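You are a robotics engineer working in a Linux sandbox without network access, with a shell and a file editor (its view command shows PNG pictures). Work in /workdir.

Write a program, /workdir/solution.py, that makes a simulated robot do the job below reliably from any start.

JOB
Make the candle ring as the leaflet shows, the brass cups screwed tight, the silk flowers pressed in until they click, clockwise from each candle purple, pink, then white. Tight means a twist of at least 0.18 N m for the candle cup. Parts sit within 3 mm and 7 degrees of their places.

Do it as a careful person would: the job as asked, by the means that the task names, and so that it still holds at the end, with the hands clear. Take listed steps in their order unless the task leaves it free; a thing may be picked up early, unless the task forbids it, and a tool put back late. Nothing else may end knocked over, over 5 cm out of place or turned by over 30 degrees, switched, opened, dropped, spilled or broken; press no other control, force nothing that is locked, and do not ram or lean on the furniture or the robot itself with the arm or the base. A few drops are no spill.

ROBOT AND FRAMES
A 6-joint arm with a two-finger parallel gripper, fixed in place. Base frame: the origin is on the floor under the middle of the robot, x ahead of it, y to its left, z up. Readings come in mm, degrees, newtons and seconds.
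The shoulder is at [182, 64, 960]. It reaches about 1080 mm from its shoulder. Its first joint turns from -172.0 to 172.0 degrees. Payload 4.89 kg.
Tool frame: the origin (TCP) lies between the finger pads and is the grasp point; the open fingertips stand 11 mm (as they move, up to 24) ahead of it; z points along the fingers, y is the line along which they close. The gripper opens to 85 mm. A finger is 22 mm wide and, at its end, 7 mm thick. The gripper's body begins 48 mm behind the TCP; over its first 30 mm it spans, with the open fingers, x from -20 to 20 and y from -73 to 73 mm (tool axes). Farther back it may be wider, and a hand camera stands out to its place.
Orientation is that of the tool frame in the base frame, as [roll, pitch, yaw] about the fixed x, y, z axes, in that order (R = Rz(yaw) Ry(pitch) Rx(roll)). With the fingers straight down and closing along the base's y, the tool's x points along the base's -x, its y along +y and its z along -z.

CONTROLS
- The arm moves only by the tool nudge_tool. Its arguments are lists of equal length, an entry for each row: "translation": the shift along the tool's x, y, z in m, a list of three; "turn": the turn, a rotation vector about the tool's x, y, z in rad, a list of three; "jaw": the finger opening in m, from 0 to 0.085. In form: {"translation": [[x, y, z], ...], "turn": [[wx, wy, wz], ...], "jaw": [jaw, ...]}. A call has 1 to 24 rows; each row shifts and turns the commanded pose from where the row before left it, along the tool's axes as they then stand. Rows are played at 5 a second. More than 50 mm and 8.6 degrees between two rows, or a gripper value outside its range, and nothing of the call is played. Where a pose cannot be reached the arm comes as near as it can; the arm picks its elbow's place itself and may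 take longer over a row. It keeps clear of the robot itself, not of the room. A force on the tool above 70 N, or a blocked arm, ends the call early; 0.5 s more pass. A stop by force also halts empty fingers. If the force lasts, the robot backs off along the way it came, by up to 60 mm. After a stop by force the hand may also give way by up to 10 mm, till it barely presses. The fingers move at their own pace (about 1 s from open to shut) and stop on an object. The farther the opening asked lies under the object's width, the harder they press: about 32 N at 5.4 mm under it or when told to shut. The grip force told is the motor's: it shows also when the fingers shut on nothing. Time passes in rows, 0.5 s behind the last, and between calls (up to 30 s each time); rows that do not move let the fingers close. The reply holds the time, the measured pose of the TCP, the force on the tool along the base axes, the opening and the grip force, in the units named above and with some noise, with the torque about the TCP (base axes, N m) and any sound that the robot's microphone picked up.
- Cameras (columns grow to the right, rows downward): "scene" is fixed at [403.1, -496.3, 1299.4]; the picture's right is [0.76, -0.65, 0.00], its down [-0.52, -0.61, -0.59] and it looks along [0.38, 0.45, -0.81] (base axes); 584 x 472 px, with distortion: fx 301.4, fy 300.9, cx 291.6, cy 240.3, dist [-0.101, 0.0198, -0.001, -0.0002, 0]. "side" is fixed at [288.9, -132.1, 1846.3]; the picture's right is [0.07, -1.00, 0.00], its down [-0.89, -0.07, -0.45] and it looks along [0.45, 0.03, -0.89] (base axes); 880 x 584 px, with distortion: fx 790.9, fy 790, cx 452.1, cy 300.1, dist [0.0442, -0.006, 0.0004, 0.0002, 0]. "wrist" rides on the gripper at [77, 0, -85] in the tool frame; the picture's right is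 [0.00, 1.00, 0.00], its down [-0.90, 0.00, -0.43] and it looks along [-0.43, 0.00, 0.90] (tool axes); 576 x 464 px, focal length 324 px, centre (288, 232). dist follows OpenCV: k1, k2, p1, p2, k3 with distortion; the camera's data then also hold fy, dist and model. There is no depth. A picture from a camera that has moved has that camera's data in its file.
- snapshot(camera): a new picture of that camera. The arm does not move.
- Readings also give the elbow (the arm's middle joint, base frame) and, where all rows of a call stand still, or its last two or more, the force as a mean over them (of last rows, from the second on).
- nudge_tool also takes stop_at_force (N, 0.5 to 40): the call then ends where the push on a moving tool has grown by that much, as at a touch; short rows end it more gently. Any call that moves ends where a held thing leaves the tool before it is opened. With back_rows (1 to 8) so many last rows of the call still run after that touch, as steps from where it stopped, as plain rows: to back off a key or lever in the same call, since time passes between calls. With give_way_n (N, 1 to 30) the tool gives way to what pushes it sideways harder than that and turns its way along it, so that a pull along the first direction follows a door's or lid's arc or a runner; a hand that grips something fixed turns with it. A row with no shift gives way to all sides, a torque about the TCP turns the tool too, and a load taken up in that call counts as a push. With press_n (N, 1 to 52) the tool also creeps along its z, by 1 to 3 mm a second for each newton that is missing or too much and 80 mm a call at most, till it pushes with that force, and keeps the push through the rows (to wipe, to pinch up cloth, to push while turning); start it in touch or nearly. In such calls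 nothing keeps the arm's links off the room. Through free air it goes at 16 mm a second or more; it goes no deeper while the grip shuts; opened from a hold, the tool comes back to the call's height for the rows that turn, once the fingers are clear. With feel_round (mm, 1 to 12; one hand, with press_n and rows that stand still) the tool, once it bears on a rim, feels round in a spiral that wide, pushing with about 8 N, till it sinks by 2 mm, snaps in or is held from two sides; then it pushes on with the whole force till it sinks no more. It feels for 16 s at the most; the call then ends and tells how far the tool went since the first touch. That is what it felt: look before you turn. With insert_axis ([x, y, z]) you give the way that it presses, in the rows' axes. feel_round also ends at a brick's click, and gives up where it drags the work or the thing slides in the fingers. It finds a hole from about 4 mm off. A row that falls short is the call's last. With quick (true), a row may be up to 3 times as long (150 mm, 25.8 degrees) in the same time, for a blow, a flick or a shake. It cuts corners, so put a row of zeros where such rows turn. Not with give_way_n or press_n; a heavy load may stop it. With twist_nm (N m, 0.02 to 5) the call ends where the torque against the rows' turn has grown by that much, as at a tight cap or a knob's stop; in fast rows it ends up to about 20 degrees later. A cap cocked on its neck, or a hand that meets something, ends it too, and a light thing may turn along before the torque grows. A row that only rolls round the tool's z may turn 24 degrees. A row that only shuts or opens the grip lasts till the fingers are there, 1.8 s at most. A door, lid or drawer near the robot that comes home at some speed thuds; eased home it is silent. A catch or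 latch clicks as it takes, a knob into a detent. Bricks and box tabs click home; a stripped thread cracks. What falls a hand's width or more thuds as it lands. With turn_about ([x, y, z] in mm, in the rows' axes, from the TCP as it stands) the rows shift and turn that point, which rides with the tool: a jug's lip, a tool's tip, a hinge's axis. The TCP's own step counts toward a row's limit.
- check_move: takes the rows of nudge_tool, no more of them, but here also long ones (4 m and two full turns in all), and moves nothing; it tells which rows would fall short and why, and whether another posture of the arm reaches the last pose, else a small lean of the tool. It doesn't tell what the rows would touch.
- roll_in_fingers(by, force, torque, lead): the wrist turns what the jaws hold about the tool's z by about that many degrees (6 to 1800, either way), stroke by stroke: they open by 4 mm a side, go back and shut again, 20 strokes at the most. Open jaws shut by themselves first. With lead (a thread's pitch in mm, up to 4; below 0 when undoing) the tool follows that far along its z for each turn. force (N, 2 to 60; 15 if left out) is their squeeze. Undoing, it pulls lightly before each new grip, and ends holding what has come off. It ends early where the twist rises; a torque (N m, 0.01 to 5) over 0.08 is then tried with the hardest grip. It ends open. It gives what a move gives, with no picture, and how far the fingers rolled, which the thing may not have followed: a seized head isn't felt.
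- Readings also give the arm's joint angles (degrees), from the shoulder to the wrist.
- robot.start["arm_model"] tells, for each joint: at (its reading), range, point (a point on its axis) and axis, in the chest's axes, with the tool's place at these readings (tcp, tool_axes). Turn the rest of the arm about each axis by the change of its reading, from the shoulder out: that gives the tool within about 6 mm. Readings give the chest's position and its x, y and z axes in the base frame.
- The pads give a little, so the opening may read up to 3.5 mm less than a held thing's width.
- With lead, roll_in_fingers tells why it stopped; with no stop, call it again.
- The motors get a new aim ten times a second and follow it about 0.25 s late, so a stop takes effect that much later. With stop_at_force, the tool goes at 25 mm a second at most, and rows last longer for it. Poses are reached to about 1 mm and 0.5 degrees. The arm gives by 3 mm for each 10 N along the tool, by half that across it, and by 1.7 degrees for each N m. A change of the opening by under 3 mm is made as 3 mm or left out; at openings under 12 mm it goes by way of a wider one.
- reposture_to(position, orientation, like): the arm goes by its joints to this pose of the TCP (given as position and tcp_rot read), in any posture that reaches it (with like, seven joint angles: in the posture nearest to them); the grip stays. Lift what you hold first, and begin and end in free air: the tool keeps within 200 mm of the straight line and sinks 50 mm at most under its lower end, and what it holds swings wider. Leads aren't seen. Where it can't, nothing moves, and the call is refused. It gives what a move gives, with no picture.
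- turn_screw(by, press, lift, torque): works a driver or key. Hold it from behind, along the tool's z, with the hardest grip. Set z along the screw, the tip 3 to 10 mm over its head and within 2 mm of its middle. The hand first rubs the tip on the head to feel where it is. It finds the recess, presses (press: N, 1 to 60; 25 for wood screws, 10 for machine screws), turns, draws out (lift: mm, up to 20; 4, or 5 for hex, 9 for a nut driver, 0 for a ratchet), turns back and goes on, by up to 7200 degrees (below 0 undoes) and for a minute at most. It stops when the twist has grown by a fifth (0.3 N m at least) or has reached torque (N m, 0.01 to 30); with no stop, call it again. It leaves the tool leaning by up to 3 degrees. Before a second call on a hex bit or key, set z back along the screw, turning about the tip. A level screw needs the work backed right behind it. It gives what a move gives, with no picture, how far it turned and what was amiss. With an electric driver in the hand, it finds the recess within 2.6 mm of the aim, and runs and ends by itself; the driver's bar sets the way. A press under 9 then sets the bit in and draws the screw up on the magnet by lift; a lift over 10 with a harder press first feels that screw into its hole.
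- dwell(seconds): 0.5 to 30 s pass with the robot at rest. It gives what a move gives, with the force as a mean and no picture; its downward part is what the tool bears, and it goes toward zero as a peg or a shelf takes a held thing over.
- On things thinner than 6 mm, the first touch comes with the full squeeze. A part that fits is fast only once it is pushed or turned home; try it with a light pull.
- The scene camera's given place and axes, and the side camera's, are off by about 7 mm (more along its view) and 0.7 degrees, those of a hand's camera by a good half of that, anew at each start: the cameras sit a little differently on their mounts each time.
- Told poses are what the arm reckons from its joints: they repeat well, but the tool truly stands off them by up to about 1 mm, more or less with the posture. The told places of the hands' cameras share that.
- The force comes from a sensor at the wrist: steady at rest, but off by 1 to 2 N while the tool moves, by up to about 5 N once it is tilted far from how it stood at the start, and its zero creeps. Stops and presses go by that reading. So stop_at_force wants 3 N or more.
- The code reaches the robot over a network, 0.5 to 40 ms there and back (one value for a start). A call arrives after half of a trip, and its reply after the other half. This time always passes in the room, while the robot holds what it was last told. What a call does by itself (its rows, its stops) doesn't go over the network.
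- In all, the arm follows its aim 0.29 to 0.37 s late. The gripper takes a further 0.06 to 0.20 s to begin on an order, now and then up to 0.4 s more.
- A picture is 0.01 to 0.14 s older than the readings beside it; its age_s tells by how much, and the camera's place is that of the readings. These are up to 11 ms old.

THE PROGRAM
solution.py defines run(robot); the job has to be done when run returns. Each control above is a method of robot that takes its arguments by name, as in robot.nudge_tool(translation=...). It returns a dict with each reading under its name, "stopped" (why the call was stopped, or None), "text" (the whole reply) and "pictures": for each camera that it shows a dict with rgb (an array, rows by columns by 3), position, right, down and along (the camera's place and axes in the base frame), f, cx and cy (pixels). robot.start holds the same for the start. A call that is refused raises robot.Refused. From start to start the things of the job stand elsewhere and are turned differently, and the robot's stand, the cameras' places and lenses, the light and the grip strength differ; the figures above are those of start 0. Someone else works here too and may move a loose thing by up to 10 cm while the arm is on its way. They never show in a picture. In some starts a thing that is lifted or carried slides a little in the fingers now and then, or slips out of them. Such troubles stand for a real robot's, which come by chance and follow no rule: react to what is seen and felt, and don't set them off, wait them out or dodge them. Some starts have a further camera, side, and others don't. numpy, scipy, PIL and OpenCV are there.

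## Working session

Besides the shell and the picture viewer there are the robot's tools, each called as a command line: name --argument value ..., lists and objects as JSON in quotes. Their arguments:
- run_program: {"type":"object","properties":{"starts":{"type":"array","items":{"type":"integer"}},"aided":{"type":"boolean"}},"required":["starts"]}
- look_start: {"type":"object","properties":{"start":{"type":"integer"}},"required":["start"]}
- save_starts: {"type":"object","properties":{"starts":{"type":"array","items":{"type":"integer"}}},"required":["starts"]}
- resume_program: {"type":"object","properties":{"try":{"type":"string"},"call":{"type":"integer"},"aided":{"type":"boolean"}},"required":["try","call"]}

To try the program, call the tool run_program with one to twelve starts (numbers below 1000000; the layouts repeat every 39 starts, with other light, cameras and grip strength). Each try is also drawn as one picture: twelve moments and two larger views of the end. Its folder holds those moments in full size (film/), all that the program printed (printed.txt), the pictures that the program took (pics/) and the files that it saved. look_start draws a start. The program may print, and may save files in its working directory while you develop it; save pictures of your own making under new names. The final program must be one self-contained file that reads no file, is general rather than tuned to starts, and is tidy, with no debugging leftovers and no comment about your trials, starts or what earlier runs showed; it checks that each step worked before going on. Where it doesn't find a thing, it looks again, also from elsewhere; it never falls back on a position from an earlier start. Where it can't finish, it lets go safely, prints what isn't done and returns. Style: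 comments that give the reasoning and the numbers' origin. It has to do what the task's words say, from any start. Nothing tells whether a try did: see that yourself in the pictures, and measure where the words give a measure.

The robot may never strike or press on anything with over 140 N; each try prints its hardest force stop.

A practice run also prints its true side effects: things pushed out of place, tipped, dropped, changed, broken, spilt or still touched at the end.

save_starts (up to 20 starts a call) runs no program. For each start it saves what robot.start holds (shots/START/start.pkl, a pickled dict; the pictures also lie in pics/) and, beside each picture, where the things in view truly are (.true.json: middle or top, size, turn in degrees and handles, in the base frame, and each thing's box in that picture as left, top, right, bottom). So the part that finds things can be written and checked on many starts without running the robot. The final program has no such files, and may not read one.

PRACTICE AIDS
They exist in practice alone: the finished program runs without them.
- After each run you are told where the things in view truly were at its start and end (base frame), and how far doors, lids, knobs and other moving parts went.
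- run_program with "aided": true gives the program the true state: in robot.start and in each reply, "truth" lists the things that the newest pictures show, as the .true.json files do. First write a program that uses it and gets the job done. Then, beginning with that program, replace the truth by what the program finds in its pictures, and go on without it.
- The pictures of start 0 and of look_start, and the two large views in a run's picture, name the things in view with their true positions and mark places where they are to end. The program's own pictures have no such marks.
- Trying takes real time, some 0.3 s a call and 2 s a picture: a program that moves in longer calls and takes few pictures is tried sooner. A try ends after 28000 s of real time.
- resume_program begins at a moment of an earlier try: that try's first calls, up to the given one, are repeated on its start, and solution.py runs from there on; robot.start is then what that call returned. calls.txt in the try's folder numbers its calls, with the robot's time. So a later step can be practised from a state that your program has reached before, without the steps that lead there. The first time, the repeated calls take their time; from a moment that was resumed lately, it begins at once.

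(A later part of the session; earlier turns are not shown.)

```bash
cd /workdir; cat src/e_find.py
```

```text
# ------------------------------------------------------------ finding parts

class Silhouette:
    """Scores poses of one kind of part by how its drawn outline matches some pictures.

    A pixel inside the outline counts for the pose if it shows the piece's material and
    against it if not. The same material in a band just outside counts against it too,
    so that nothing fits into a larger thing of its colour.
    """

    BAND = 3.0
    STEM_WEIGHT = 3.0    # a stem is small but tells which way its flower points

    def __init__(self, kind, views, hidden_below=-np.inf):
        self.kind, self.views, self.hidden_below = kind, views, hidden_below
        materials = list(dict.fromkeys(material for material, _ in PIECES[kind]))
        weights = [self.STEM_WEIGHT, 1.0] if kind in FLOWERS else [1.0]
        # A collar's leaves fill little of its outline. Things that may stand in front of
        # the part count neither way.
        fill = 0.3 if kind == "collar" else 0.5
        screens = {"wax", *FLOWERS, *["wood"] * (kind in ("collar", "cup"))} - set(materials)
        # Layer 0 is empty; each material then has one layer for its band and one for its inside.
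        self.layers, self.open = [], []
        for view in views:
            self.open.append(np.maximum(view.clear - sum(view.maps[name] for name in screens), 0))
            layers = [0 * view.clear]
            for material, weight in zip(materials, weights):
                shown = view.maps[material]
                inside = (shown - fill * np.maximum(self.open[-1], shown)) / (1 - fill)
                layers += [-weight * shown, weight * inside]
            self.layers.append(layers)
        self.worth = np.r_[0, np.ravel([(0, weight) for weight in weights])]
        circle = heading(np.arange(0, 360, 22.5))
        self.shapes = []    # layer, points in the part's frame
        for grow in (self.BAND, 0.0):
            for material, piece in PIECES[kind]:
                height, radius = np.array(piece, float).T
                height[[0, -1]] += -grow, grow
                points = (radius + grow)[:, None, None] * 1.01 * circle + height[:, None, None] * UP
                self.shapes.append((2 * materials.index(material) + 1 + (grow == 0),
                                    points.reshape(-1, 3)))
        self.points = np.vstack([points for _, points in self.shapes])
        self.cuts = np.cumsum([len(points) for _, points in self.shapes])[:-1]

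    def draw(self, part, view):
        """The layers' numbers in a window of the picture, and that window."""
        points = part.foot + self.points @ np.array([*square_to(part.axis), part.axis])
        points[:, 2] = np.maximum(points[:, 2], self.hidden_below)
        pixels = view.project(points)
        low = np.clip(np.floor(pixels.min(0)), 0, view.shape[::-1]).astype(int)
        high = np.clip(np.ceil(pixels.max(0)) + 1, 0, view.shape[::-1]).astype(int)
        canvas = np.zeros(np.maximum(high - low, 0)[::-1], np.uint8)
        if canvas.size:
            shapes = list(zip([layer for layer, _ in self.shapes], np.split(pixels - low, self.cuts)))
            count = len(shapes) // 2
            nearest_last = 1 if (view.eye - part.middle) @ part.axis > 0 else -1
            for layer, hull in shapes[:count] + shapes[count:][::nearest_last]:
                fill_hull(canvas, hull, layer)
        return canvas, np.s_[low[1]:high[1], low[0]:high[0]]

    def score(self, part):
        total = 0.0
        for view, layers in zip(self.views, self.layers):
            canvas, window = self.draw(part, view)
            for layer in range(1, len(layers) if canvas.size else 0):
                total += layers[layer][window][canvas == layer].sum()
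        return total

    def match(self, part):
        """The score as a share of the best possible, for each picture."""
        shares = []
        for view, layers, unscreened in zip(self.views, self.layers, self.open):
            canvas, window = self.draw(part, view)
            got = sum(layers[layer][window][canvas == layer].sum() for layer in range(len(layers)))
            worth = self.worth[canvas]
            shares.append(got / max((worth * unscreened[window]).sum(), 0.4 * worth.sum(), 30))
        return np.array(shares)

    def climb(self, pose, start, steps, halvings=4, cost=lambda x: 0.0):
        """Pattern search over the numbers that `pose` turns into a part; (score, part)."""
        x, steps = np.array(start, float), np.diag(np.array(steps, float))
        best = self.score(pose(x)) - cost(x)
        for _ in range(halvings):
            for _ in range(12):
                before = best
                for step in steps:
                    for trial in (x + step, x - step):
                        score = self.score(pose(trial)) - cost(trial)
                        if score > best:
                            x, best = trial, score
                            break
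                if best == before:
                    break
            steps = steps / 2
        return best, pose(x)


class Bench:
    """What stands on the bench: the loose parts, their wooden holders and the leaflet."""

    def __init__(self, ring):
        self.ring = ring
        self.parts, self.holders, self.leaflet = [], [], None
        # Points known to lie over the bench.
        self.extent = (ring.centre + 155 * heading(np.arange(0, 360, 30)))[:, :2]

    @property
    def level(self):
        return self.ring.centre[2]

    def floor(self, spot):
        """The height of what a part at a spot rests on, and whether that is a holder."""
        for centre, yaw, half, top in self.holders:
            if np.all(np.abs((spot - centre) @ turn(UP, yaw))[:2] < half - 6):
                return top, True
        on_moss = abs(norm((spot - self.ring.centre)[:2]) - RING_RADIUS) < RING_HALF_WIDTH - 10
        return self.level + MOSS_TOP * on_moss, False

    def obstacles(self, without=None):
        """The shapes to keep clear of, one loose part left out."""
        shapes, ring = Obstacles(self.level), self.ring
        shapes.posts += [(*ring.centre[:2], RING_HALF_WIDTH + 2, self.level + MOSS_TOP + 6, RING_RADIUS)]
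        shapes.posts += [(*ring.place(k)[:2], 8, self.level + STUD_TOP, 0) for k in range(12)]
        for part in self.parts + ring.parts():
            if part is not without:
                shapes.posts += part.posts()
        shapes.blocks += self.holders
        if self.leaflet is not None:
            shapes.solids.append(self.leaflet)
        # What lies beyond the work is not mapped: keep low things and walls at bay there.
        for way in (heading(0), heading(90), heading(-90)):
            end = (self.extent @ way[:2]).max()
            shapes.solids.append(np.array([np.r_[-way, -end - 130], np.r_[UP, self.level + 200]]))
            shapes.solids.append(np.array([np.r_[-way, -end - (220 if way[0] > 0.5 else 330)]]))
        return shapes

    def stations(self, obstacles, near, count=4):
        """Roomy spots on the bench, well inside the area where things were seen to stand."""
        grid = level_grid(self.ring.centre, (300, 620), 15).reshape(-1, 3)
        outline = cv2.convexHull(self.extent.astype(np.float32))
        inside = np.array([cv2.pointPolygonTest(outline, (x, y), True) for x, y, _ in grid])
        free = np.minimum(obstacles.gaps(grid, 0), inside + 25)
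        out = norm(grid[:, :2])
        merit = (np.minimum(free, 85) - 0.25 * np.maximum(np.abs(out - 690) - 110, 0)
                 - 0.02 * norm(grid - near))
        merit[free < 40] = -np.inf
        spots = []
        while len(spots) < count and np.isfinite(merit.max()):
            spots.append(grid[merit.argmax()])
            merit[norm(grid - spots[-1]) < 70] = -np.inf
        return spots

    def fit(self, kind, spot, views, halvings=4):
        """The resting pose near a spot that best matches the pictures; (matches, part)."""
        floor, in_holder = self.floor(spot)
        model = Silhouette(kind, views, floor)
        blank = Part(kind, spot)
        sunk = SUNK.get(kind, 0.0) * in_holder

        def standing(x):
            return Part(kind, [x[0], x[1], floor - sunk])

        def leaning(x):
            return blank.resting([x[0], x[1], floor], tilted(x[3] if len(x) > 3 else tilt, x[2]))

        fits = [model.climb(standing, spot[:2], (4, 4), halvings)]
        for tilt in REST_TILTS[kind]:
            starts = [np.r_[spot[:2], yaw] for yaw in range(0, 360 if tilt < 180 else 1, 20)]
            starts.sort(key=lambda x: -model.score(leaning(x)))
            # A cup's two ends look alike until it is well centred, so try it both ways round.
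            for start in [starts[0]] + [starts[0] + [0, 0, 180]] * (kind == "cup" and tilt < 180):
                if kind in FLOWERS:
                    score, part = model.climb(leaning, np.r_[start, tilt], (4, 4, 12, 10), halvings)
                else:
                    score, part = model.climb(leaning, start, (4, 4, 12), halvings)
                if kind not in FLOWERS or part.tilt > 40:
                    fits.append((score - 0.03 * abs(score), part))
        score, part = max(fits, key=lambda fit: fit[0])
        if halvings > 2 and kind != "collar" and (part.tilt > 0 or model.match(part).min() < 0.35):
            # It may lean on something; close pictures from two sides can tell.
            free_score, free = model.climb(lambda x: part.moved(x[:3], x[3:]), np.zeros(5),
                                           (3, 3, 3, 8, 8), halvings)
            if free_score > score + 0.15 * abs(score):
                part = free
        return model.match(part), part

    def recentre(self, part, views):
        """A part shifted over its support to match the pictures; (matches, part)."""
        model = Silhouette(part.kind, views, self.floor(part.middle)[0])
        part = model.climb(lambda x: part.moved([*x, 0]), (0, 0), (2, 2))[1]
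        if part.kind == "collar":
            dots = [dark_dot(view, part.at(part.length - 0.5), 6) for view in views]
            dots = [dot for dot in dots if dot is not None]
            if dots:
                part.foot[:2] = np.mean(dots, 0)[:2]
        return model.match(part), part

    def in_sight(self, views, grid):
        """For each picture, where on a grid the fingers and the leaflet leave the view free."""
        sights = [view.sample(view.clear, grid) for view in views]
        if self.leaflet is not None:
            front, sides = self.leaflet[0], self.leaflet[1:]
            behind = grid @ front[:3] - front[3]
            for view, sight in zip(views, sights):
                ahead = view.eye @ front[:3] - front[3]
                cross = view.eye + (grid - view.eye) * (ahead / (ahead - np.minimum(behind, 0)))[..., None]
                sight *= (behind > 0) | ((cross @ sides[:, :3].T - sides[:, 3]).max(-1) > -8)
        return sights

    def spots(self, kind, views, centre, half):
        """Where patches of a kind's colour and size show in all pictures, the clearest first."""
        step = 2.5
        material = PIECES[kind][-1][0]
        found = []
        for heights, radius in PATCHES[kind]:
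            shown = []
            for height in heights:
                grid = level_grid(np.r_[centre[:2], self.level + height], half, step)
                sights = self.in_sight(views, grid)
                maps = [view.sample(view.maps[material], grid) for view in views]
                shown.append(sum(a * b for a, b in zip(maps, sights)) / (sum(sights) + 0.2))
            shown = np.min(shown, 0).astype(np.float32)
            patch = blur(shown, 0.6 * radius / step) - blur(shown, 1.5 * radius / step)
            peaks = (patch == cv2.dilate(patch, disc(int(24 / step)))) & (patch > 0.1)
            found += zip(patch[peaks], grid[peaks])
        return [spot for _, spot in sorted(found, key=lambda pair: -pair[0])]

    def best_views(self, views, spot, count=3):
        """The nearest pictures that show the surroundings of a spot."""
        grid = level_grid(spot, 25, 12.5)
        clear = [view for view, sight in zip(views, self.in_sight(views, grid)) if sight.mean() > 0.9]
        return sorted(clear, key=lambda view: norm(view.eye - spot))[:count]

    def find_holders(self, views):
        step = 2.5
        self.holders = []
        for top, areas in ((BOARD_TOP, (2.5e4, 7e4)), (STAND_TOP, (6e3, 2e4))):
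            grid = level_grid(self.ring.centre + [60, 0, top], (340, 700), step)
            wood, bare = 0.0, 0.0
            for view, sight in zip(views, self.in_sight(views, grid)):
                covered = sum(view.maps[name] for name in ("wax",) + FLOWERS)
                wood = wood + view.sample(view.maps["wood"], grid) * sight
                bare = bare + view.sample(np.clip(1 - covered - view.maps["wood"], 0, 1), grid) * sight
            mask = cv2.morphologyEx((wood > 2 * bare + 0.3).astype(np.uint8), cv2.MORPH_OPEN, disc(2))
            mask = cv2.morphologyEx(mask, cv2.MORPH_CLOSE, disc(3))
            for outline in cv2.findContours(mask, cv2.RETR_EXTERNAL, cv2.CHAIN_APPROX_NONE)[0]:
                points = grid[outline[:, 0, 1], outline[:, 0, 0], :2].astype(np.float32)
                centre, size, yaw = cv2.minAreaRect(points)
                if areas[0] < size[0] * size[1] < areas[1]:
                    self.holders.append((np.r_[centre, 0], yaw, np.array(size) / 2 + 1,
                                         self.level + top))

    def find_leaflet(self, views):
        """Triangulate print that several pictures show, and box in the sheet that it lies on."""
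        sift = cv2.SIFT_create(contrastThreshold=0.02)
        marks = [sift.detectAndCompute(cv2.cvtColor(view.rgb, cv2.COLOR_RGB2GRAY),
                                       (view.clear > 0).astype(np.uint8)) for view in views]
        points = []
        for i, j in combinations(range(len(views)), 2):
            eyes = np.array([views[i].eye, views[j].eye])
            if not 60 < norm(eyes[0] - eyes[1]) < 330 or not (marks[i][0] and marks[j][0]):
                continue
            for pair in cv2.BFMatcher(crossCheck=True).match(marks[i][1], marks[j][1]):
                rays = np.array([views[i].ray(marks[i][0][pair.queryIdx].pt),
                                 views[j].ray(marks[j][0][pair.trainIdx].pt)])
                if angle_between(*rays) > 8:
                    point = triangulate(eyes, rays)
                    if angle_between(point - eyes, rays).max() < 0.2:
                        points.append(point)
        points = np.reshape(points, (-1, 3))
        offset = points - self.ring.centre
        points = points[(offset[:, 0] > 100) & (offset[:, 2] > 15) & (norm(offset) < 700)]
        if len(points) < 25:
            return
        trios = points[np.random.default_rng(0).integers(len(points), size=(600, 3))]
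        normals = unit(np.cross(trios[:, 1] - trios[:, 0], trios[:, 2] - trios[:, 0]))
        near = np.abs(np.einsum("nk,nmk->nm", normals, points - trios[:, :1])) < 3
        upright = (np.abs(normals[:, 2]) < 0.8) & (norm(normals) > 0.5)
        sheet = points[near[np.argmax(near.sum(1) * upright)]]
        if len(sheet) < 25:
            return
        middle = sheet.mean(0)
        normal = np.linalg.svd(sheet - middle, full_matrices=False)[2][2]
        normal *= np.sign((views[0].eye - middle) @ normal)
        along = unit(np.cross(UP, normal))
        sheet = sheet[np.abs((sheet - middle) @ along) < 230]
        # The print stops some 20 mm short of the sheet's edges.
        self.leaflet = np.array([np.r_[normal, normal @ middle + 2]] + [
            np.r_[way, (sheet @ way).max() + 24] for way in (along, -along, UP)])
        return sheet

    def survey(self, views, missing):
        """Find the holders and, of each kind, as many loose parts as are still missing."""
        self.find_holders(views)
        self.parts = []
        for kind, count in missing.items():
            found = []
            spots = self.spots(kind, views, self.ring.centre + [60, 0, 0], (330, 660)) if count else []
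            for spot in [spot for spot in spots if not self.ring.shows(kind, spot)][:count + 4]:
                chosen = self.best_views(views, spot)
                if chosen:
                    matches, part = self.fit(kind, spot, chosen, halvings=2)
                    found.append((matches.mean(), part))
            self.found = getattr(self, "found", {})
            self.found[kind] = found
            taken = []
            for match, part in sorted(found, key=lambda pair: -pair[0]):
                if match > 0.1 and all(norm(part.middle - other.middle) > 24 for other in taken):
                    taken.append(part)
            self.parts += taken[:count]
        corners = [centre + turn(UP, yaw) @ [sx * half[0], sy * half[1], 0]
                   for centre, yaw, half, _ in self.holders for sx in (1, -1) for sy in (1, -1)]
        self.extent = np.vstack([self.extent] + [spot[:2] for spot in corners]
                                + [part.middle[:2] for part in self.parts])
```

```bash
cd /workdir; cat src/f_job.py src/dev2.py build.sh tools/env.py
```

```text
# --------------------------------------------------------------------- job

# The leaflet's steps in order: a kind of part, and how many places clockwise from a stud it goes.
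STEPS = (("collar", 0), ("cup", 0), ("pink", 2), ("purple", 1), ("white", 3), ("candle", 0))
# The least share of a part's outline that a picture has to match.
SURE = {"collar": 0.15, "cup": 0.25, "candle": 0.3, "pink": 0.25, "purple": 0.2, "white": 0.15}


class Job:
    def __init__(self, robot):
        self.robot = robot
        self.arm = Arm(robot)
        self.planner = Planner(self.arm)
        self.camera = Camera(robot.start["pictures"]["wrist"], self.arm.p, self.arm.axes)
        self.ring = self.bench = None
        self.todo = [(kind, stud + offset) for kind, offset in STEPS for stud in (0, 4, 8)]
        self.surveys = 0
        self.held = None       # the part in the fingers, in the tool frame
        self.grasp = None
        self.plumb = UP        # the line, in the tool frame, along which its foot is well known

    # ------------------------------------------------------------- looking

    def look(self):
        arm = self.arm
        reply = self.robot.snapshot(camera="wrist")
        arm.listen(reply)
        return View(self.camera, reply["pictures"]["wrist"]["rgb"], arm.p, arm.axes, arm.width)

    def look_at(self, target, distance, slope, obstacles, line=None, **wishes):
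        line = self.camera.sight if line is None else line
        self.arm.travel(*self.planner.viewpoint(target, self.camera.place, line, distance,
                                                obstacles, slope, **wishes), obstacles)
        return self.look()

    def look_from(self, eye, axes, obstacles):
        """A picture from a camera position, or from as near to it as the arm reaches."""
        p = eye - axes @ self.camera.place
        options = p + np.arange(0, 300, 15)[:, None] * unit((self.arm.kinematics.base - p) * [1, 1, 0])
        ok = self.arm.kinematics.joints(options, np.tile(axes, (len(options), 1, 1)))[1]
        self.arm.travel(options[np.argmax(ok)], axes, obstacles)
        return self.look()

    def overview(self, obstacles):
        """Pictures along the whole bench and of the leaflet; every second round from elsewhere."""
        self.arm.jaw = 85.0
        centre, other = self.ring.centre, self.surveys % 2
        self.surveys += 1
        row = np.array([-440, -220, 0, 220, 440]) * (1.15 if other else 1.0)
        row = row[::-1] if self.arm.p[1] > centre[1] else row
        x, z, lean = (-110, 430, -4) if other else (-230, 460, 8)
        views = [self.look_from(centre + [x, y, z], tool_axes(0, lean), obstacles) for y in row]
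        return views + [self.look_from(centre + [-130, y, 370], tool_axes(0, 32), obstacles)
                        for y in np.sign(row[-1]) * np.array([130, -130])]

    def missing(self):
        return {kind: sum(kind == wanted for wanted, _ in self.todo) for kind, _ in STEPS}

    def survey(self):
        """Map the bench anew."""
        views = self.overview(self.bench.obstacles())
        self.ring.follow(views[2])
        self.bench.find_leaflet(views)
        self.bench.survey(views, self.missing())

    def find_ring(self):
        """Look about from high up; nothing is known yet, so the hand does not sink."""
        arm = self.arm
        arm.jaw = 85.0
        below = Obstacles(arm.p[2] - 60)
        for yaw, out in ((0, 330), (0, 480), (30, 400), (-30, 400), (60, 400), (-60, 400)):
            eye = arm.kinematics.base + out * heading(yaw) + 340 * UP
            view = self.look_from(eye, tool_axes(yaw, 15), below)
            centre = spot_ring(view)
            if centre is not None:
                return centre
        raise Trouble("the ring was not found")

    def set_up(self):
        """Find the ring, feel the bench's height in its middle, and calibrate the camera on it."""
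        arm = self.arm
        self.ring = ring = Ring(self.find_ring())
        unknown = Obstacles(ring.centre[2] + 200)    # the candles stand 135 high
        views = self.overview(unknown)
        centres = [centre for centre in map(spot_ring, views[:5]) if centre is not None]
        ring.centre = np.median(centres + [ring.centre], 0)

        shut = tip_reach(0)
        arm.jaw = 0.0
        arm.travel(ring.centre + 270 * UP, FINGERS_DOWN, unknown)
        arm.line(ring.centre + (shut + 45) * UP)
        for by, step in ((-90, 4.0), (-10, 1.0)):
            if not arm.touch(by * UP, 4, step):
                raise Trouble("the bench was not felt")
            ring.centre[2] = arm.p[2] - shut
            arm.shift(4 * UP)
        arm.shift(110 * UP)
        arm.jaw = 85.0

        hole = level_grid(ring.centre, 20, 2)
        grey = np.median(views[2].sample(views[2].rgb.astype(np.float32), hole), (0, 1))
        self.camera.grey = grey / grey[1]
        views = [View(self.camera, view.rgb, view.p, view.axes, view.opening) for view in views]
        bench = Bench(ring)
        bench.find_leaflet(views)
        bench.survey(views, self.missing())
        obstacles = bench.obstacles()
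        close = [self.look_at(ring.centre + SOCKET_TOP * UP, distance, slope, obstacles,
                              yaws=yaw + np.arange(-30, 31, 10))
                 for yaw, distance, slope in ((0, 290, 20), (90, 250, 12), (180, 290, 15), (-90, 250, 12))]
        calibrate(self.camera, ring, close)
        views = [View(self.camera, view.rgb, view.p, view.axes, view.opening) for view in views]
        self.bench = Bench(ring)
        self.bench.find_leaflet(views)
        self.bench.survey(views, self.missing())

    def inspect(self, part):
        """Measure a loose part closely from two sides."""
        self.arm.jaw = 85.0
        bench, views = self.bench, []
        obstacles = bench.obstacles()
        distance = 240 if part.kind == "candle" else 200
        for _ in range(2):
            unlike = [unit(part.middle - view.eye) for view in views]
            views.append(self.look_at(part.middle, distance, 36, obstacles, unlike=unlike))
        matches, found = bench.fit(part.kind, part.middle, views)
        if part.kind == "collar":
            matches, found = bench.recentre(found, views)
        if matches.min() < SURE[part.kind]:
            raise Trouble("the %s is not where it was" % part.kind)
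        bench.parts[bench.parts.index(part)] = found
        return found

    # ------------------------------------------------------------ handling

    def hold(self, held):
        self.held = held
        self.arm.load = None if held is None else held.balls()

    def carried(self):
        return self.held.carried_to(self.arm.p, self.arm.axes)

    def check_grip(self):
        # The pads give, and a ragged head is not equally wide all round.
        if abs(self.arm.width - self.grasp.width) > (6 if self.grasp.width > 50 else 3):
            raise Trouble("the %s is not in the fingers as meant" % self.grasp.part.kind)

    def pick(self, part, grasp):
        arm, planner, bench = self.arm, self.planner, self.bench
        others = bench.obstacles(without=part)
        stance = planner.stance(grasp.part, part, grasp.opening, others)
        arm.jaw = grasp.opening
        arm.travel(stance.p - planner.BACK * stance.axes[:, 2], stance.axes, bench.obstacles())
        # A last look: somebody may have moved the part meanwhile.
        matches, found = bench.recentre(part, [self.look()])
        if matches[0] < SURE[part.kind] or norm(found.foot - part.foot) > 5:
            raise Trouble("the %s is not where it was" % part.kind)
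        found = part.moved((found.foot - part.foot) * (1 if part.kind == "collar" else 0.5))
        _, p, axes = planner.stance(grasp.part, found, grasp.opening, others, like=arm.axes)
        z = axes[:, 2]
        arm.settle(p - 30 * z, axes)
        if arm.touch(30 * z, 4, 5.0) and norm(arm.p - p) > 2.5:
            raise Trouble("the fingers met something on the way to the %s" % part.kind)
        arm.settle(p, axes)
        self.grasp, self.plumb = grasp, UP @ arm.axes
        bench.parts.remove(part)
        arm.grip(0)
        held = found.seen_from(arm.p, arm.axes)
        self.hold(held.moved([0, -held.middle[1], 0]))    # the fingers centre what they take
        self.check_grip()
        arm.shift(planner.LIFT * UP, 10)
        self.check_grip()

    def let_go(self):
        """Open the fingers and draw them back."""
        arm = self.arm
        arm.grip(self.grasp.opening)
        self.hold(None)
        arm.shift(-self.planner.BACK * arm.axes[:, 2], 12)

    def hover(self, target, height, obstacles, like=None):
        """Bring the held part to a height over a pose; the tool's stance for that pose."""
        stance = self.planner.stance(self.held, target, self.grasp.opening, obstacles, like)
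        if stance.room < -4:
            raise Trouble("no room to set the %s down" % target.kind)
        self.arm.travel(stance.p + height * UP, stance.axes, obstacles)
        self.check_grip()
        return stance

    def touch_down(self, rest):
        """Lower the held part onto the bench."""
        self.hover(rest, 30, self.bench.obstacles())
        self.arm.shift(-16 * UP)
        if not self.arm.touch(-34 * UP, 3, 1.5):
            raise Trouble("the bench was not felt under the %s" % rest.kind)

    def put_down(self, rest):
        self.touch_down(rest)
        part = self.carried()
        self.arm.shift(0.8 * UP)
        self.let_go()
        self.bench.parts.append(part)
        return part

    def roomiest(self, axes):
        """The resting pose for the held part, with one of the given axes, that has most room."""
        obstacles = self.bench.obstacles()
        rests = [self.held.resting(spot, axis) for axis in axes
                 for spot in self.bench.stations(obstacles, self.ring.centre)]
        if not rests:
            raise Trouble("no free spot on the bench")
        return max(rests, key=lambda rest: min(25, self.planner.stance(
            self.held, rest, self.grasp.opening, obstacles).room))

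    def fetch(self, kind, number):
        """Take a part so that it can go to its place, regrasping it on the bench if need be."""
        bench, planner = self.bench, self.planner
        target = Part(kind, self.ring.place(number, SEAT[kind]))
        loose = [part for part in bench.parts if part.kind == kind]
        if not loose:
            raise Trouble("no %s was found" % kind)
        # The easiest first: each one taken makes room for the others.
        part = max(loose, key=lambda part: np.clip(
            planner.direct(part, target, bench.obstacles(part))[0], -20, 20) - norm(part.foot) / 100)
        for _ in range(5):
            part = self.inspect(part)
            others = bench.obstacles(without=part)
            room, grasp = planner.direct(part, target, others)
            if room >= planner.LEAST:
                return self.pick(part, grasp)
            grasp, rest = planner.regrasp(part, target, bench.stations(others, part.middle), others)
            self.pick(part, grasp)
            part = self.put_down(rest)
        raise Trouble("the %s could not be turned for its place" % kind)

    def gauge(self):
        """Measure the part in the fingers against the bare bench in the ring's middle.

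        A picture gives no depth, so the foot is moved square to `plumb` as far as that
        works: its height was known when it stood on something. Returns how far it moved.
        """
        held, camera, ring = self.held, self.camera, self.ring
        line = unit(held.foot - camera.place)
        distance = max(290, norm(held.foot - camera.place) + 190)
        view = self.look_at(ring.centre, distance, 0, self.bench.obstacles(), line)
        self.check_grip()
        if ring.track(view, 0) is None:
            ring.follow(view)
        doubt = np.eye(3) - 0.9 * np.outer(self.plumb, self.plumb)
        ways = np.array([doubt @ way / (way @ doubt @ way) for way in square_to(line)])
        if held.kind == "collar":
            # Seen in a frame on the hub's top, the hole is a dot on a level face.
            hub = np.array([*square_to(held.axis), held.axis])
            on_hub = View(camera, view.rgb, -hub @ held.at(held.length - 0.5), hub, view.opening)
            dot = dark_dot(on_hub, np.zeros(3), 5)
            if dot is None:
                raise Trouble("the collar is not in the fingers as meant")
            found = held.moved(dot @ hub)
        else:
            model = Silhouette(held.kind, [view])

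            def pose(x):
                part = held.moved(np.zeros(3), x[2:])
                part.foot = held.foot + x[:2] @ ways
                return part.carried_to(view.p, view.axes)

            # A swing of 4 degrees has to win some 15 pixels; a cup or candle hardly swings.
            stiff = 1.0 if held.kind in FLOWERS else 4.0
            part = model.climb(pose, np.zeros(4), (3, 3, 6, 6), 5, lambda x: stiff * x[2:] @ x[2:])[1]
            if model.match(part)[0] < SURE[held.kind]:
                raise Trouble("the %s is not in the fingers as meant" % held.kind)
            found = part.seen_from(view.p, view.axes)
        self.hold(found)
        return norm(found.foot - held.foot)

    def feel_length(self):
        """Touch the bench with the part's foot, to learn how far it has slid in the fingers."""
        self.touch_down(self.roomiest([UP]))
        self.plumb = UP @ self.arm.axes
        self.hold(self.held.moved((self.bench.level - self.carried().lowest()) * self.plumb))
        self.arm.shift(self.planner.LIFT * UP)

    # ------------------------------------------------------------- fitting

    def insert(self, number):
        """Lower the held part into or onto its place; true once it is in."""
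        arm, ring, kind = self.arm, self.ring, self.held.kind
        obstacles = self.bench.obstacles()
        travel = MOUTH[kind] - SEAT[kind]
        self.hover(ring.seated(kind, number), travel + 32, obstacles)
        spot = ring.track(self.look(), number)
        if spot is None:
            return False
        _, p, axes = self.planner.stance(self.held, Part(kind, spot + SEAT[kind] * UP),
                                         self.grasp.opening, obstacles, like=arm.axes)
        arm.line(p + (travel + 4) * UP, axes, 10)
        arm.settle(p + (travel + 4) * UP, axes)
        arm.zero()
        # A cup sinks 4 mm onto its stud before the thread begins.
        enough = {"collar": travel - 4, "cup": 2.2, "candle": travel - 4}.get(kind, 6.0)

        def sunk():
            return ring.centre[2] + MOUTH[kind] - self.carried().foot[2]

        arm.touch(-(travel + 7) * UP, 3.5, 1.5)
        if sunk() < enough:
            arm.feel_for_hole(4, 9)
        self.check_grip()
        if enough <= sunk() <= travel + 3:
            return True
        arm.shift((travel + 32) * UP, 10)
        return False

    def press_home(self):
        """Push the flower down, ever harder, till it clicks."""
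        arm = self.arm
        for force in (16, 28, 40):
            if "snap" in arm.heard or "click" in arm.heard:
                break
            arm.touch(-20 * UP, max(force - arm.push, 3), 1.0)
        arm.unload()
        return "snap" in arm.heard or "click" in arm.heard

    def screw_tight(self):
        """Roll the cup down its thread (1 mm pitch, some four turns) till it is tight."""
        arm = self.arm
        for _ in range(4):
            reply = arm.take(self.robot.roll_in_fingers(by=900, force=25, torque=0.25, lead=1.0))
            if reply["fingers rolled"] < 890:
                break
        arm.jaw = self.grasp.opening

    def fit_part(self, kind, number):
        arm = self.arm
        self.fetch(kind, number)
        for attempt in range(4):
            # A part that has slid in the fingers, or has missed once, needs its length felt.
            if (self.gauge() > 4 or attempt % 2) and kind != "collar":
                self.feel_length()
                self.gauge()
            arm.heard = ""
            if not self.insert(number):
                continue
            if kind == "cup":
                self.screw_tight()
            elif kind in FLOWERS:
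                if not self.press_home():
                    arm.shift(45 * UP, 10)
                    continue
            else:
                arm.unload()
            self.let_go()
            self.ring.fitted[number].append(kind)
            return
        raise Trouble("the %s did not go into its place" % kind)

    def recover(self):
        """Get the hand free and clear, setting down what it still holds."""
        arm = self.arm
        if self.held is not None and arm.width > 6:
            arm.shift(self.planner.LIFT * UP, 10)
            try:
                self.put_down(self.roomiest(rest_axes(self.held.kind)))
            except Trouble:
                self.let_go()
        else:
            self.hold(None)
            arm.shift(-30 * arm.axes[:, 2] + 15 * UP, 10)

    def work(self):
        self.set_up()
        while self.todo:
            for attempt in range(6):
                try:
                    if attempt:
                        self.survey()
                    self.fit_part(*self.todo[0])
                    break
                except Trouble as trouble:
                    print("Looking again: %s." % trouble)
                    self.recover()
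            else:
                return
            self.todo.pop(0)


def run(robot):
    job = Job(robot)
    try:
        job.work()
    except Trouble as trouble:
        print("Stopped: %s." % trouble)
    job.arm.shift(120 * UP)
    if job.todo:
        print("Not fitted: " + ", ".join("%s at place %d" % step for step in job.todo))
    else:
        print("The candle ring is complete.")


# ======================================================== development only
import pickle, builtins, time as _t, traceback
_log=open('log.txt','w'); _J=[]
def print(*a,**k):
    builtins.print(('%6.1f'%_J[0].arm.reply['clock']) if _J else '',*a,file=_log,**k); _log.flush()
np.set_printoptions(precision=1,suppress=True,linewidth=200)
def _f(x):
    if isinstance(x,Part): return '<%s %s t%.1f y%.0f>'%(x.kind,x.foot,x.tilt,bearing(x.axis))
    if isinstance(x,Grasp): return '<G sl%.0f w%.0f>'%(np.degrees(np.arctan2(-x.part.axis[0],-x.part.axis[2])),x.width)
    if isinstance(x,Stance): return '<S %.1f %s z%s>'%(x.room,x.p,x.axes[:,2])
    if isinstance(x,View): return 'V%s'%getattr(x,'n','')
    if isinstance(x,(tuple,list)): return '('+' '.join(_f(y) for y in x[:6])+')'
    if isinstance(x,np.ndarray): return np.array2string(x,precision=2) if x.size<7 else '[..]'
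    if isinstance(x,(float,np.floating)): return '%.2f'%x
    return str(x) if isinstance(x,(str,int,bool,np.bool_,type(None))) else ''
def _trace(cls,name,extra=None,when=None):
    old=getattr(cls,name)
    def new(self,*a,**k):
        t=_t.process_time()
        try: r=old(self,*a,**k)
        except Trouble as e:
            print(' !',name,_f(a),e); raise
        if when is None or when(self,*a,**k): print(name,_f(a),'->',_f(r),extra(self) if extra else '','[%.1fs]'%(_t.process_time()-t) if _t.process_time()-t>1.5 else '')
        return r
    setattr(cls,name,new)
_STD={'clock','position','tcp_rot','ft_force','moment','width','grip_force','joint angles','elbow',"joints allow a turn about the tool's z of",'chest position','chest axes','truth','pictures','mean force'}
def _arm(a): return '%s F%s M%s w%.1f %s'%(a.p,a.reply['ft_force'],a.reply['moment'],a.width,[l[:260].split('; the commanded')[0] for l in a.reply['text'].split('\n') if l.split(':')[0] not in _STD])
_look=Job.look; _n=[0]
def _look2(self):
    v=_look(self); _n[0]+=1; v.n=_n[0]; c=self.camera
    pickle.dump(dict(png=cv2.imencode('.png',v.rgb)[1],p=v.p,axes=v.axes,width=v.opening,place=c.place,frame=c.frame,grey=c.grey,
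        held=None if self.held is None else (self.held.kind,self.held.foot,self.held.axis),plumb=self.plumb,by=[f.name for f in traceback.extract_stack()[-6:-1]],todo=self.todo[:1],
        ring=None if self.ring is None else (self.ring.centre.copy(),self.ring.yaw,{k:list(x) for k,x in self.ring.fitted.items()}),
        bench=None if self.bench is None else ([(p.kind,p.foot,p.axis) for p in self.bench.parts],self.bench.holders,self.bench.leaflet,self.bench.extent)),open('v%03d.pkl'%v.n,'wb'))
    return v
Job.look=_look2
_init=Job.__init__
def _init2(self,robot): _init(self,robot); _J.append(self)
Job.__init__=_init2
for n in ('fit_part','put_down','feel_length','insert','press_home','screw_tight','recover','hover'): _trace(Job,n)
_trace(Job,'pick',lambda j:'w%.1f held %s'%(j.arm.width,_f(j.held)))
_trace(Job,'gauge',lambda j:'V%d held %s ax %s'%(_n[0],j.held.foot,j.held.axis*57.3))
_trace(Job,'set_up',lambda j:'ring %s %.2f mount %s'%(j.ring.centre,j.ring.yaw,j.camera.place))
_trace(Bench,'survey',lambda b:'\n'+'\n'.join('        %s %s'%(k,' '.join('%.2f%s%s'%(m,'' if p in b.parts else '?',_f(p)) for m,p in f if m>0)) for k,f in b.found.items() if f)+'\n        holders %s leaflet %s'%([(h[0][:2].round().tolist(),(2*h[2]).round().tolist()) for h in b.holders],b.leaflet is not None),when=lambda b,*a:b is _J[0].bench)
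_trace(Bench,'fit',when=lambda b,*a,**k:'halvings' not in k); _trace(Bench,'recentre')
_trace(Ring,'track',lambda r:'%s %.2f'%(r.centre[:2],r.yaw)); _trace(Ring,'follow'); _trace(Planner,'regrasp')
_trace(Arm,'touch',_arm,when=lambda a,*x:a.reply['stopped'] or a.load is not None); _trace(Arm,'feel_for_hole',_arm); _trace(Arm,'unload',_arm)
_take=Arm.take
def _take2(self,reply):
    r=_take(self,reply)
    if _J and ('rolled' in reply['text'] or 'heard' in reply['text'] or (reply['stopped'] and 'as much as was asked' not in reply['stopped'])): print('   reply',_arm(self))
    return r
Arm.take=_take2
#!/bin/bash
# ./build.sh [extra files...]  -> solution.py
cd /workdir; cat src/a_core.py src/b_arm.py src/c_plan.py src/d_see.py src/e_find.py src/f_job.py "$@" > solution.py; python -c "import ast;ast.parse(open('solution.py').read())"
import sys,os; sys.path.insert(0,'/workdir/tools')
from data import *
exec(compile(''.join(open(f'/workdir/src/{n}.py').read() for n in ('a_core','b_arm','c_plan','d_see','e_find')),'all','exec'))
def camera_of(d):
    v=d['views'][0]; c=Camera(v['cam'],v['p'],v['axes']); c.place=d['place']; return c
def views_of(d,c,*tags): return [View(c,v['rgb'],v['p'],v['axes'],v['width']) for v in d['views'] if v['tag'] in tags or not tags]
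def view_pkl(f,c=None):
    p=pickle.load(open(f,'rb')); c=c or Camera(p,p['tcp'],p['R']); return View(c,p['rgb'],p['tcp'],p['R'],p['width'])
COL=dict(green=(0,200,0),brass=(255,220,0),wood=(130,80,30),wax=(0,200,255),pink=(255,90,150),purple=(130,0,220),white=(255,255,255))
def classes(v):
    im=sum(v.maps[k][...,None]*np.array(c) for k,c in COL.items()); im[v.clear==0]=v.rgb[v.clear==0]*1.5+[40,0,0]
    return im

NAME=dict(collar='collar',cup='cup',candle='dinner',pink='rose',purple='chrys')
def setup(d):
    c=camera_of(d); T=[t for t in d['truth'] if 'ring' in t['name']][0]; r=Ring(np.array(T['centre'],float)-[0,0,21])
    v=views_of(d,c,'ring')[0]; g=np.mean([v.sample(v.rgb.astype(np.float32),level_grid(r.centre,25,2)).mean((0,1)) for v in views_of(d,c,'ring')],0); c.grey=g/g[1]
    calibrate(c,r,views_of(d,c,'ring')); return c,r
```

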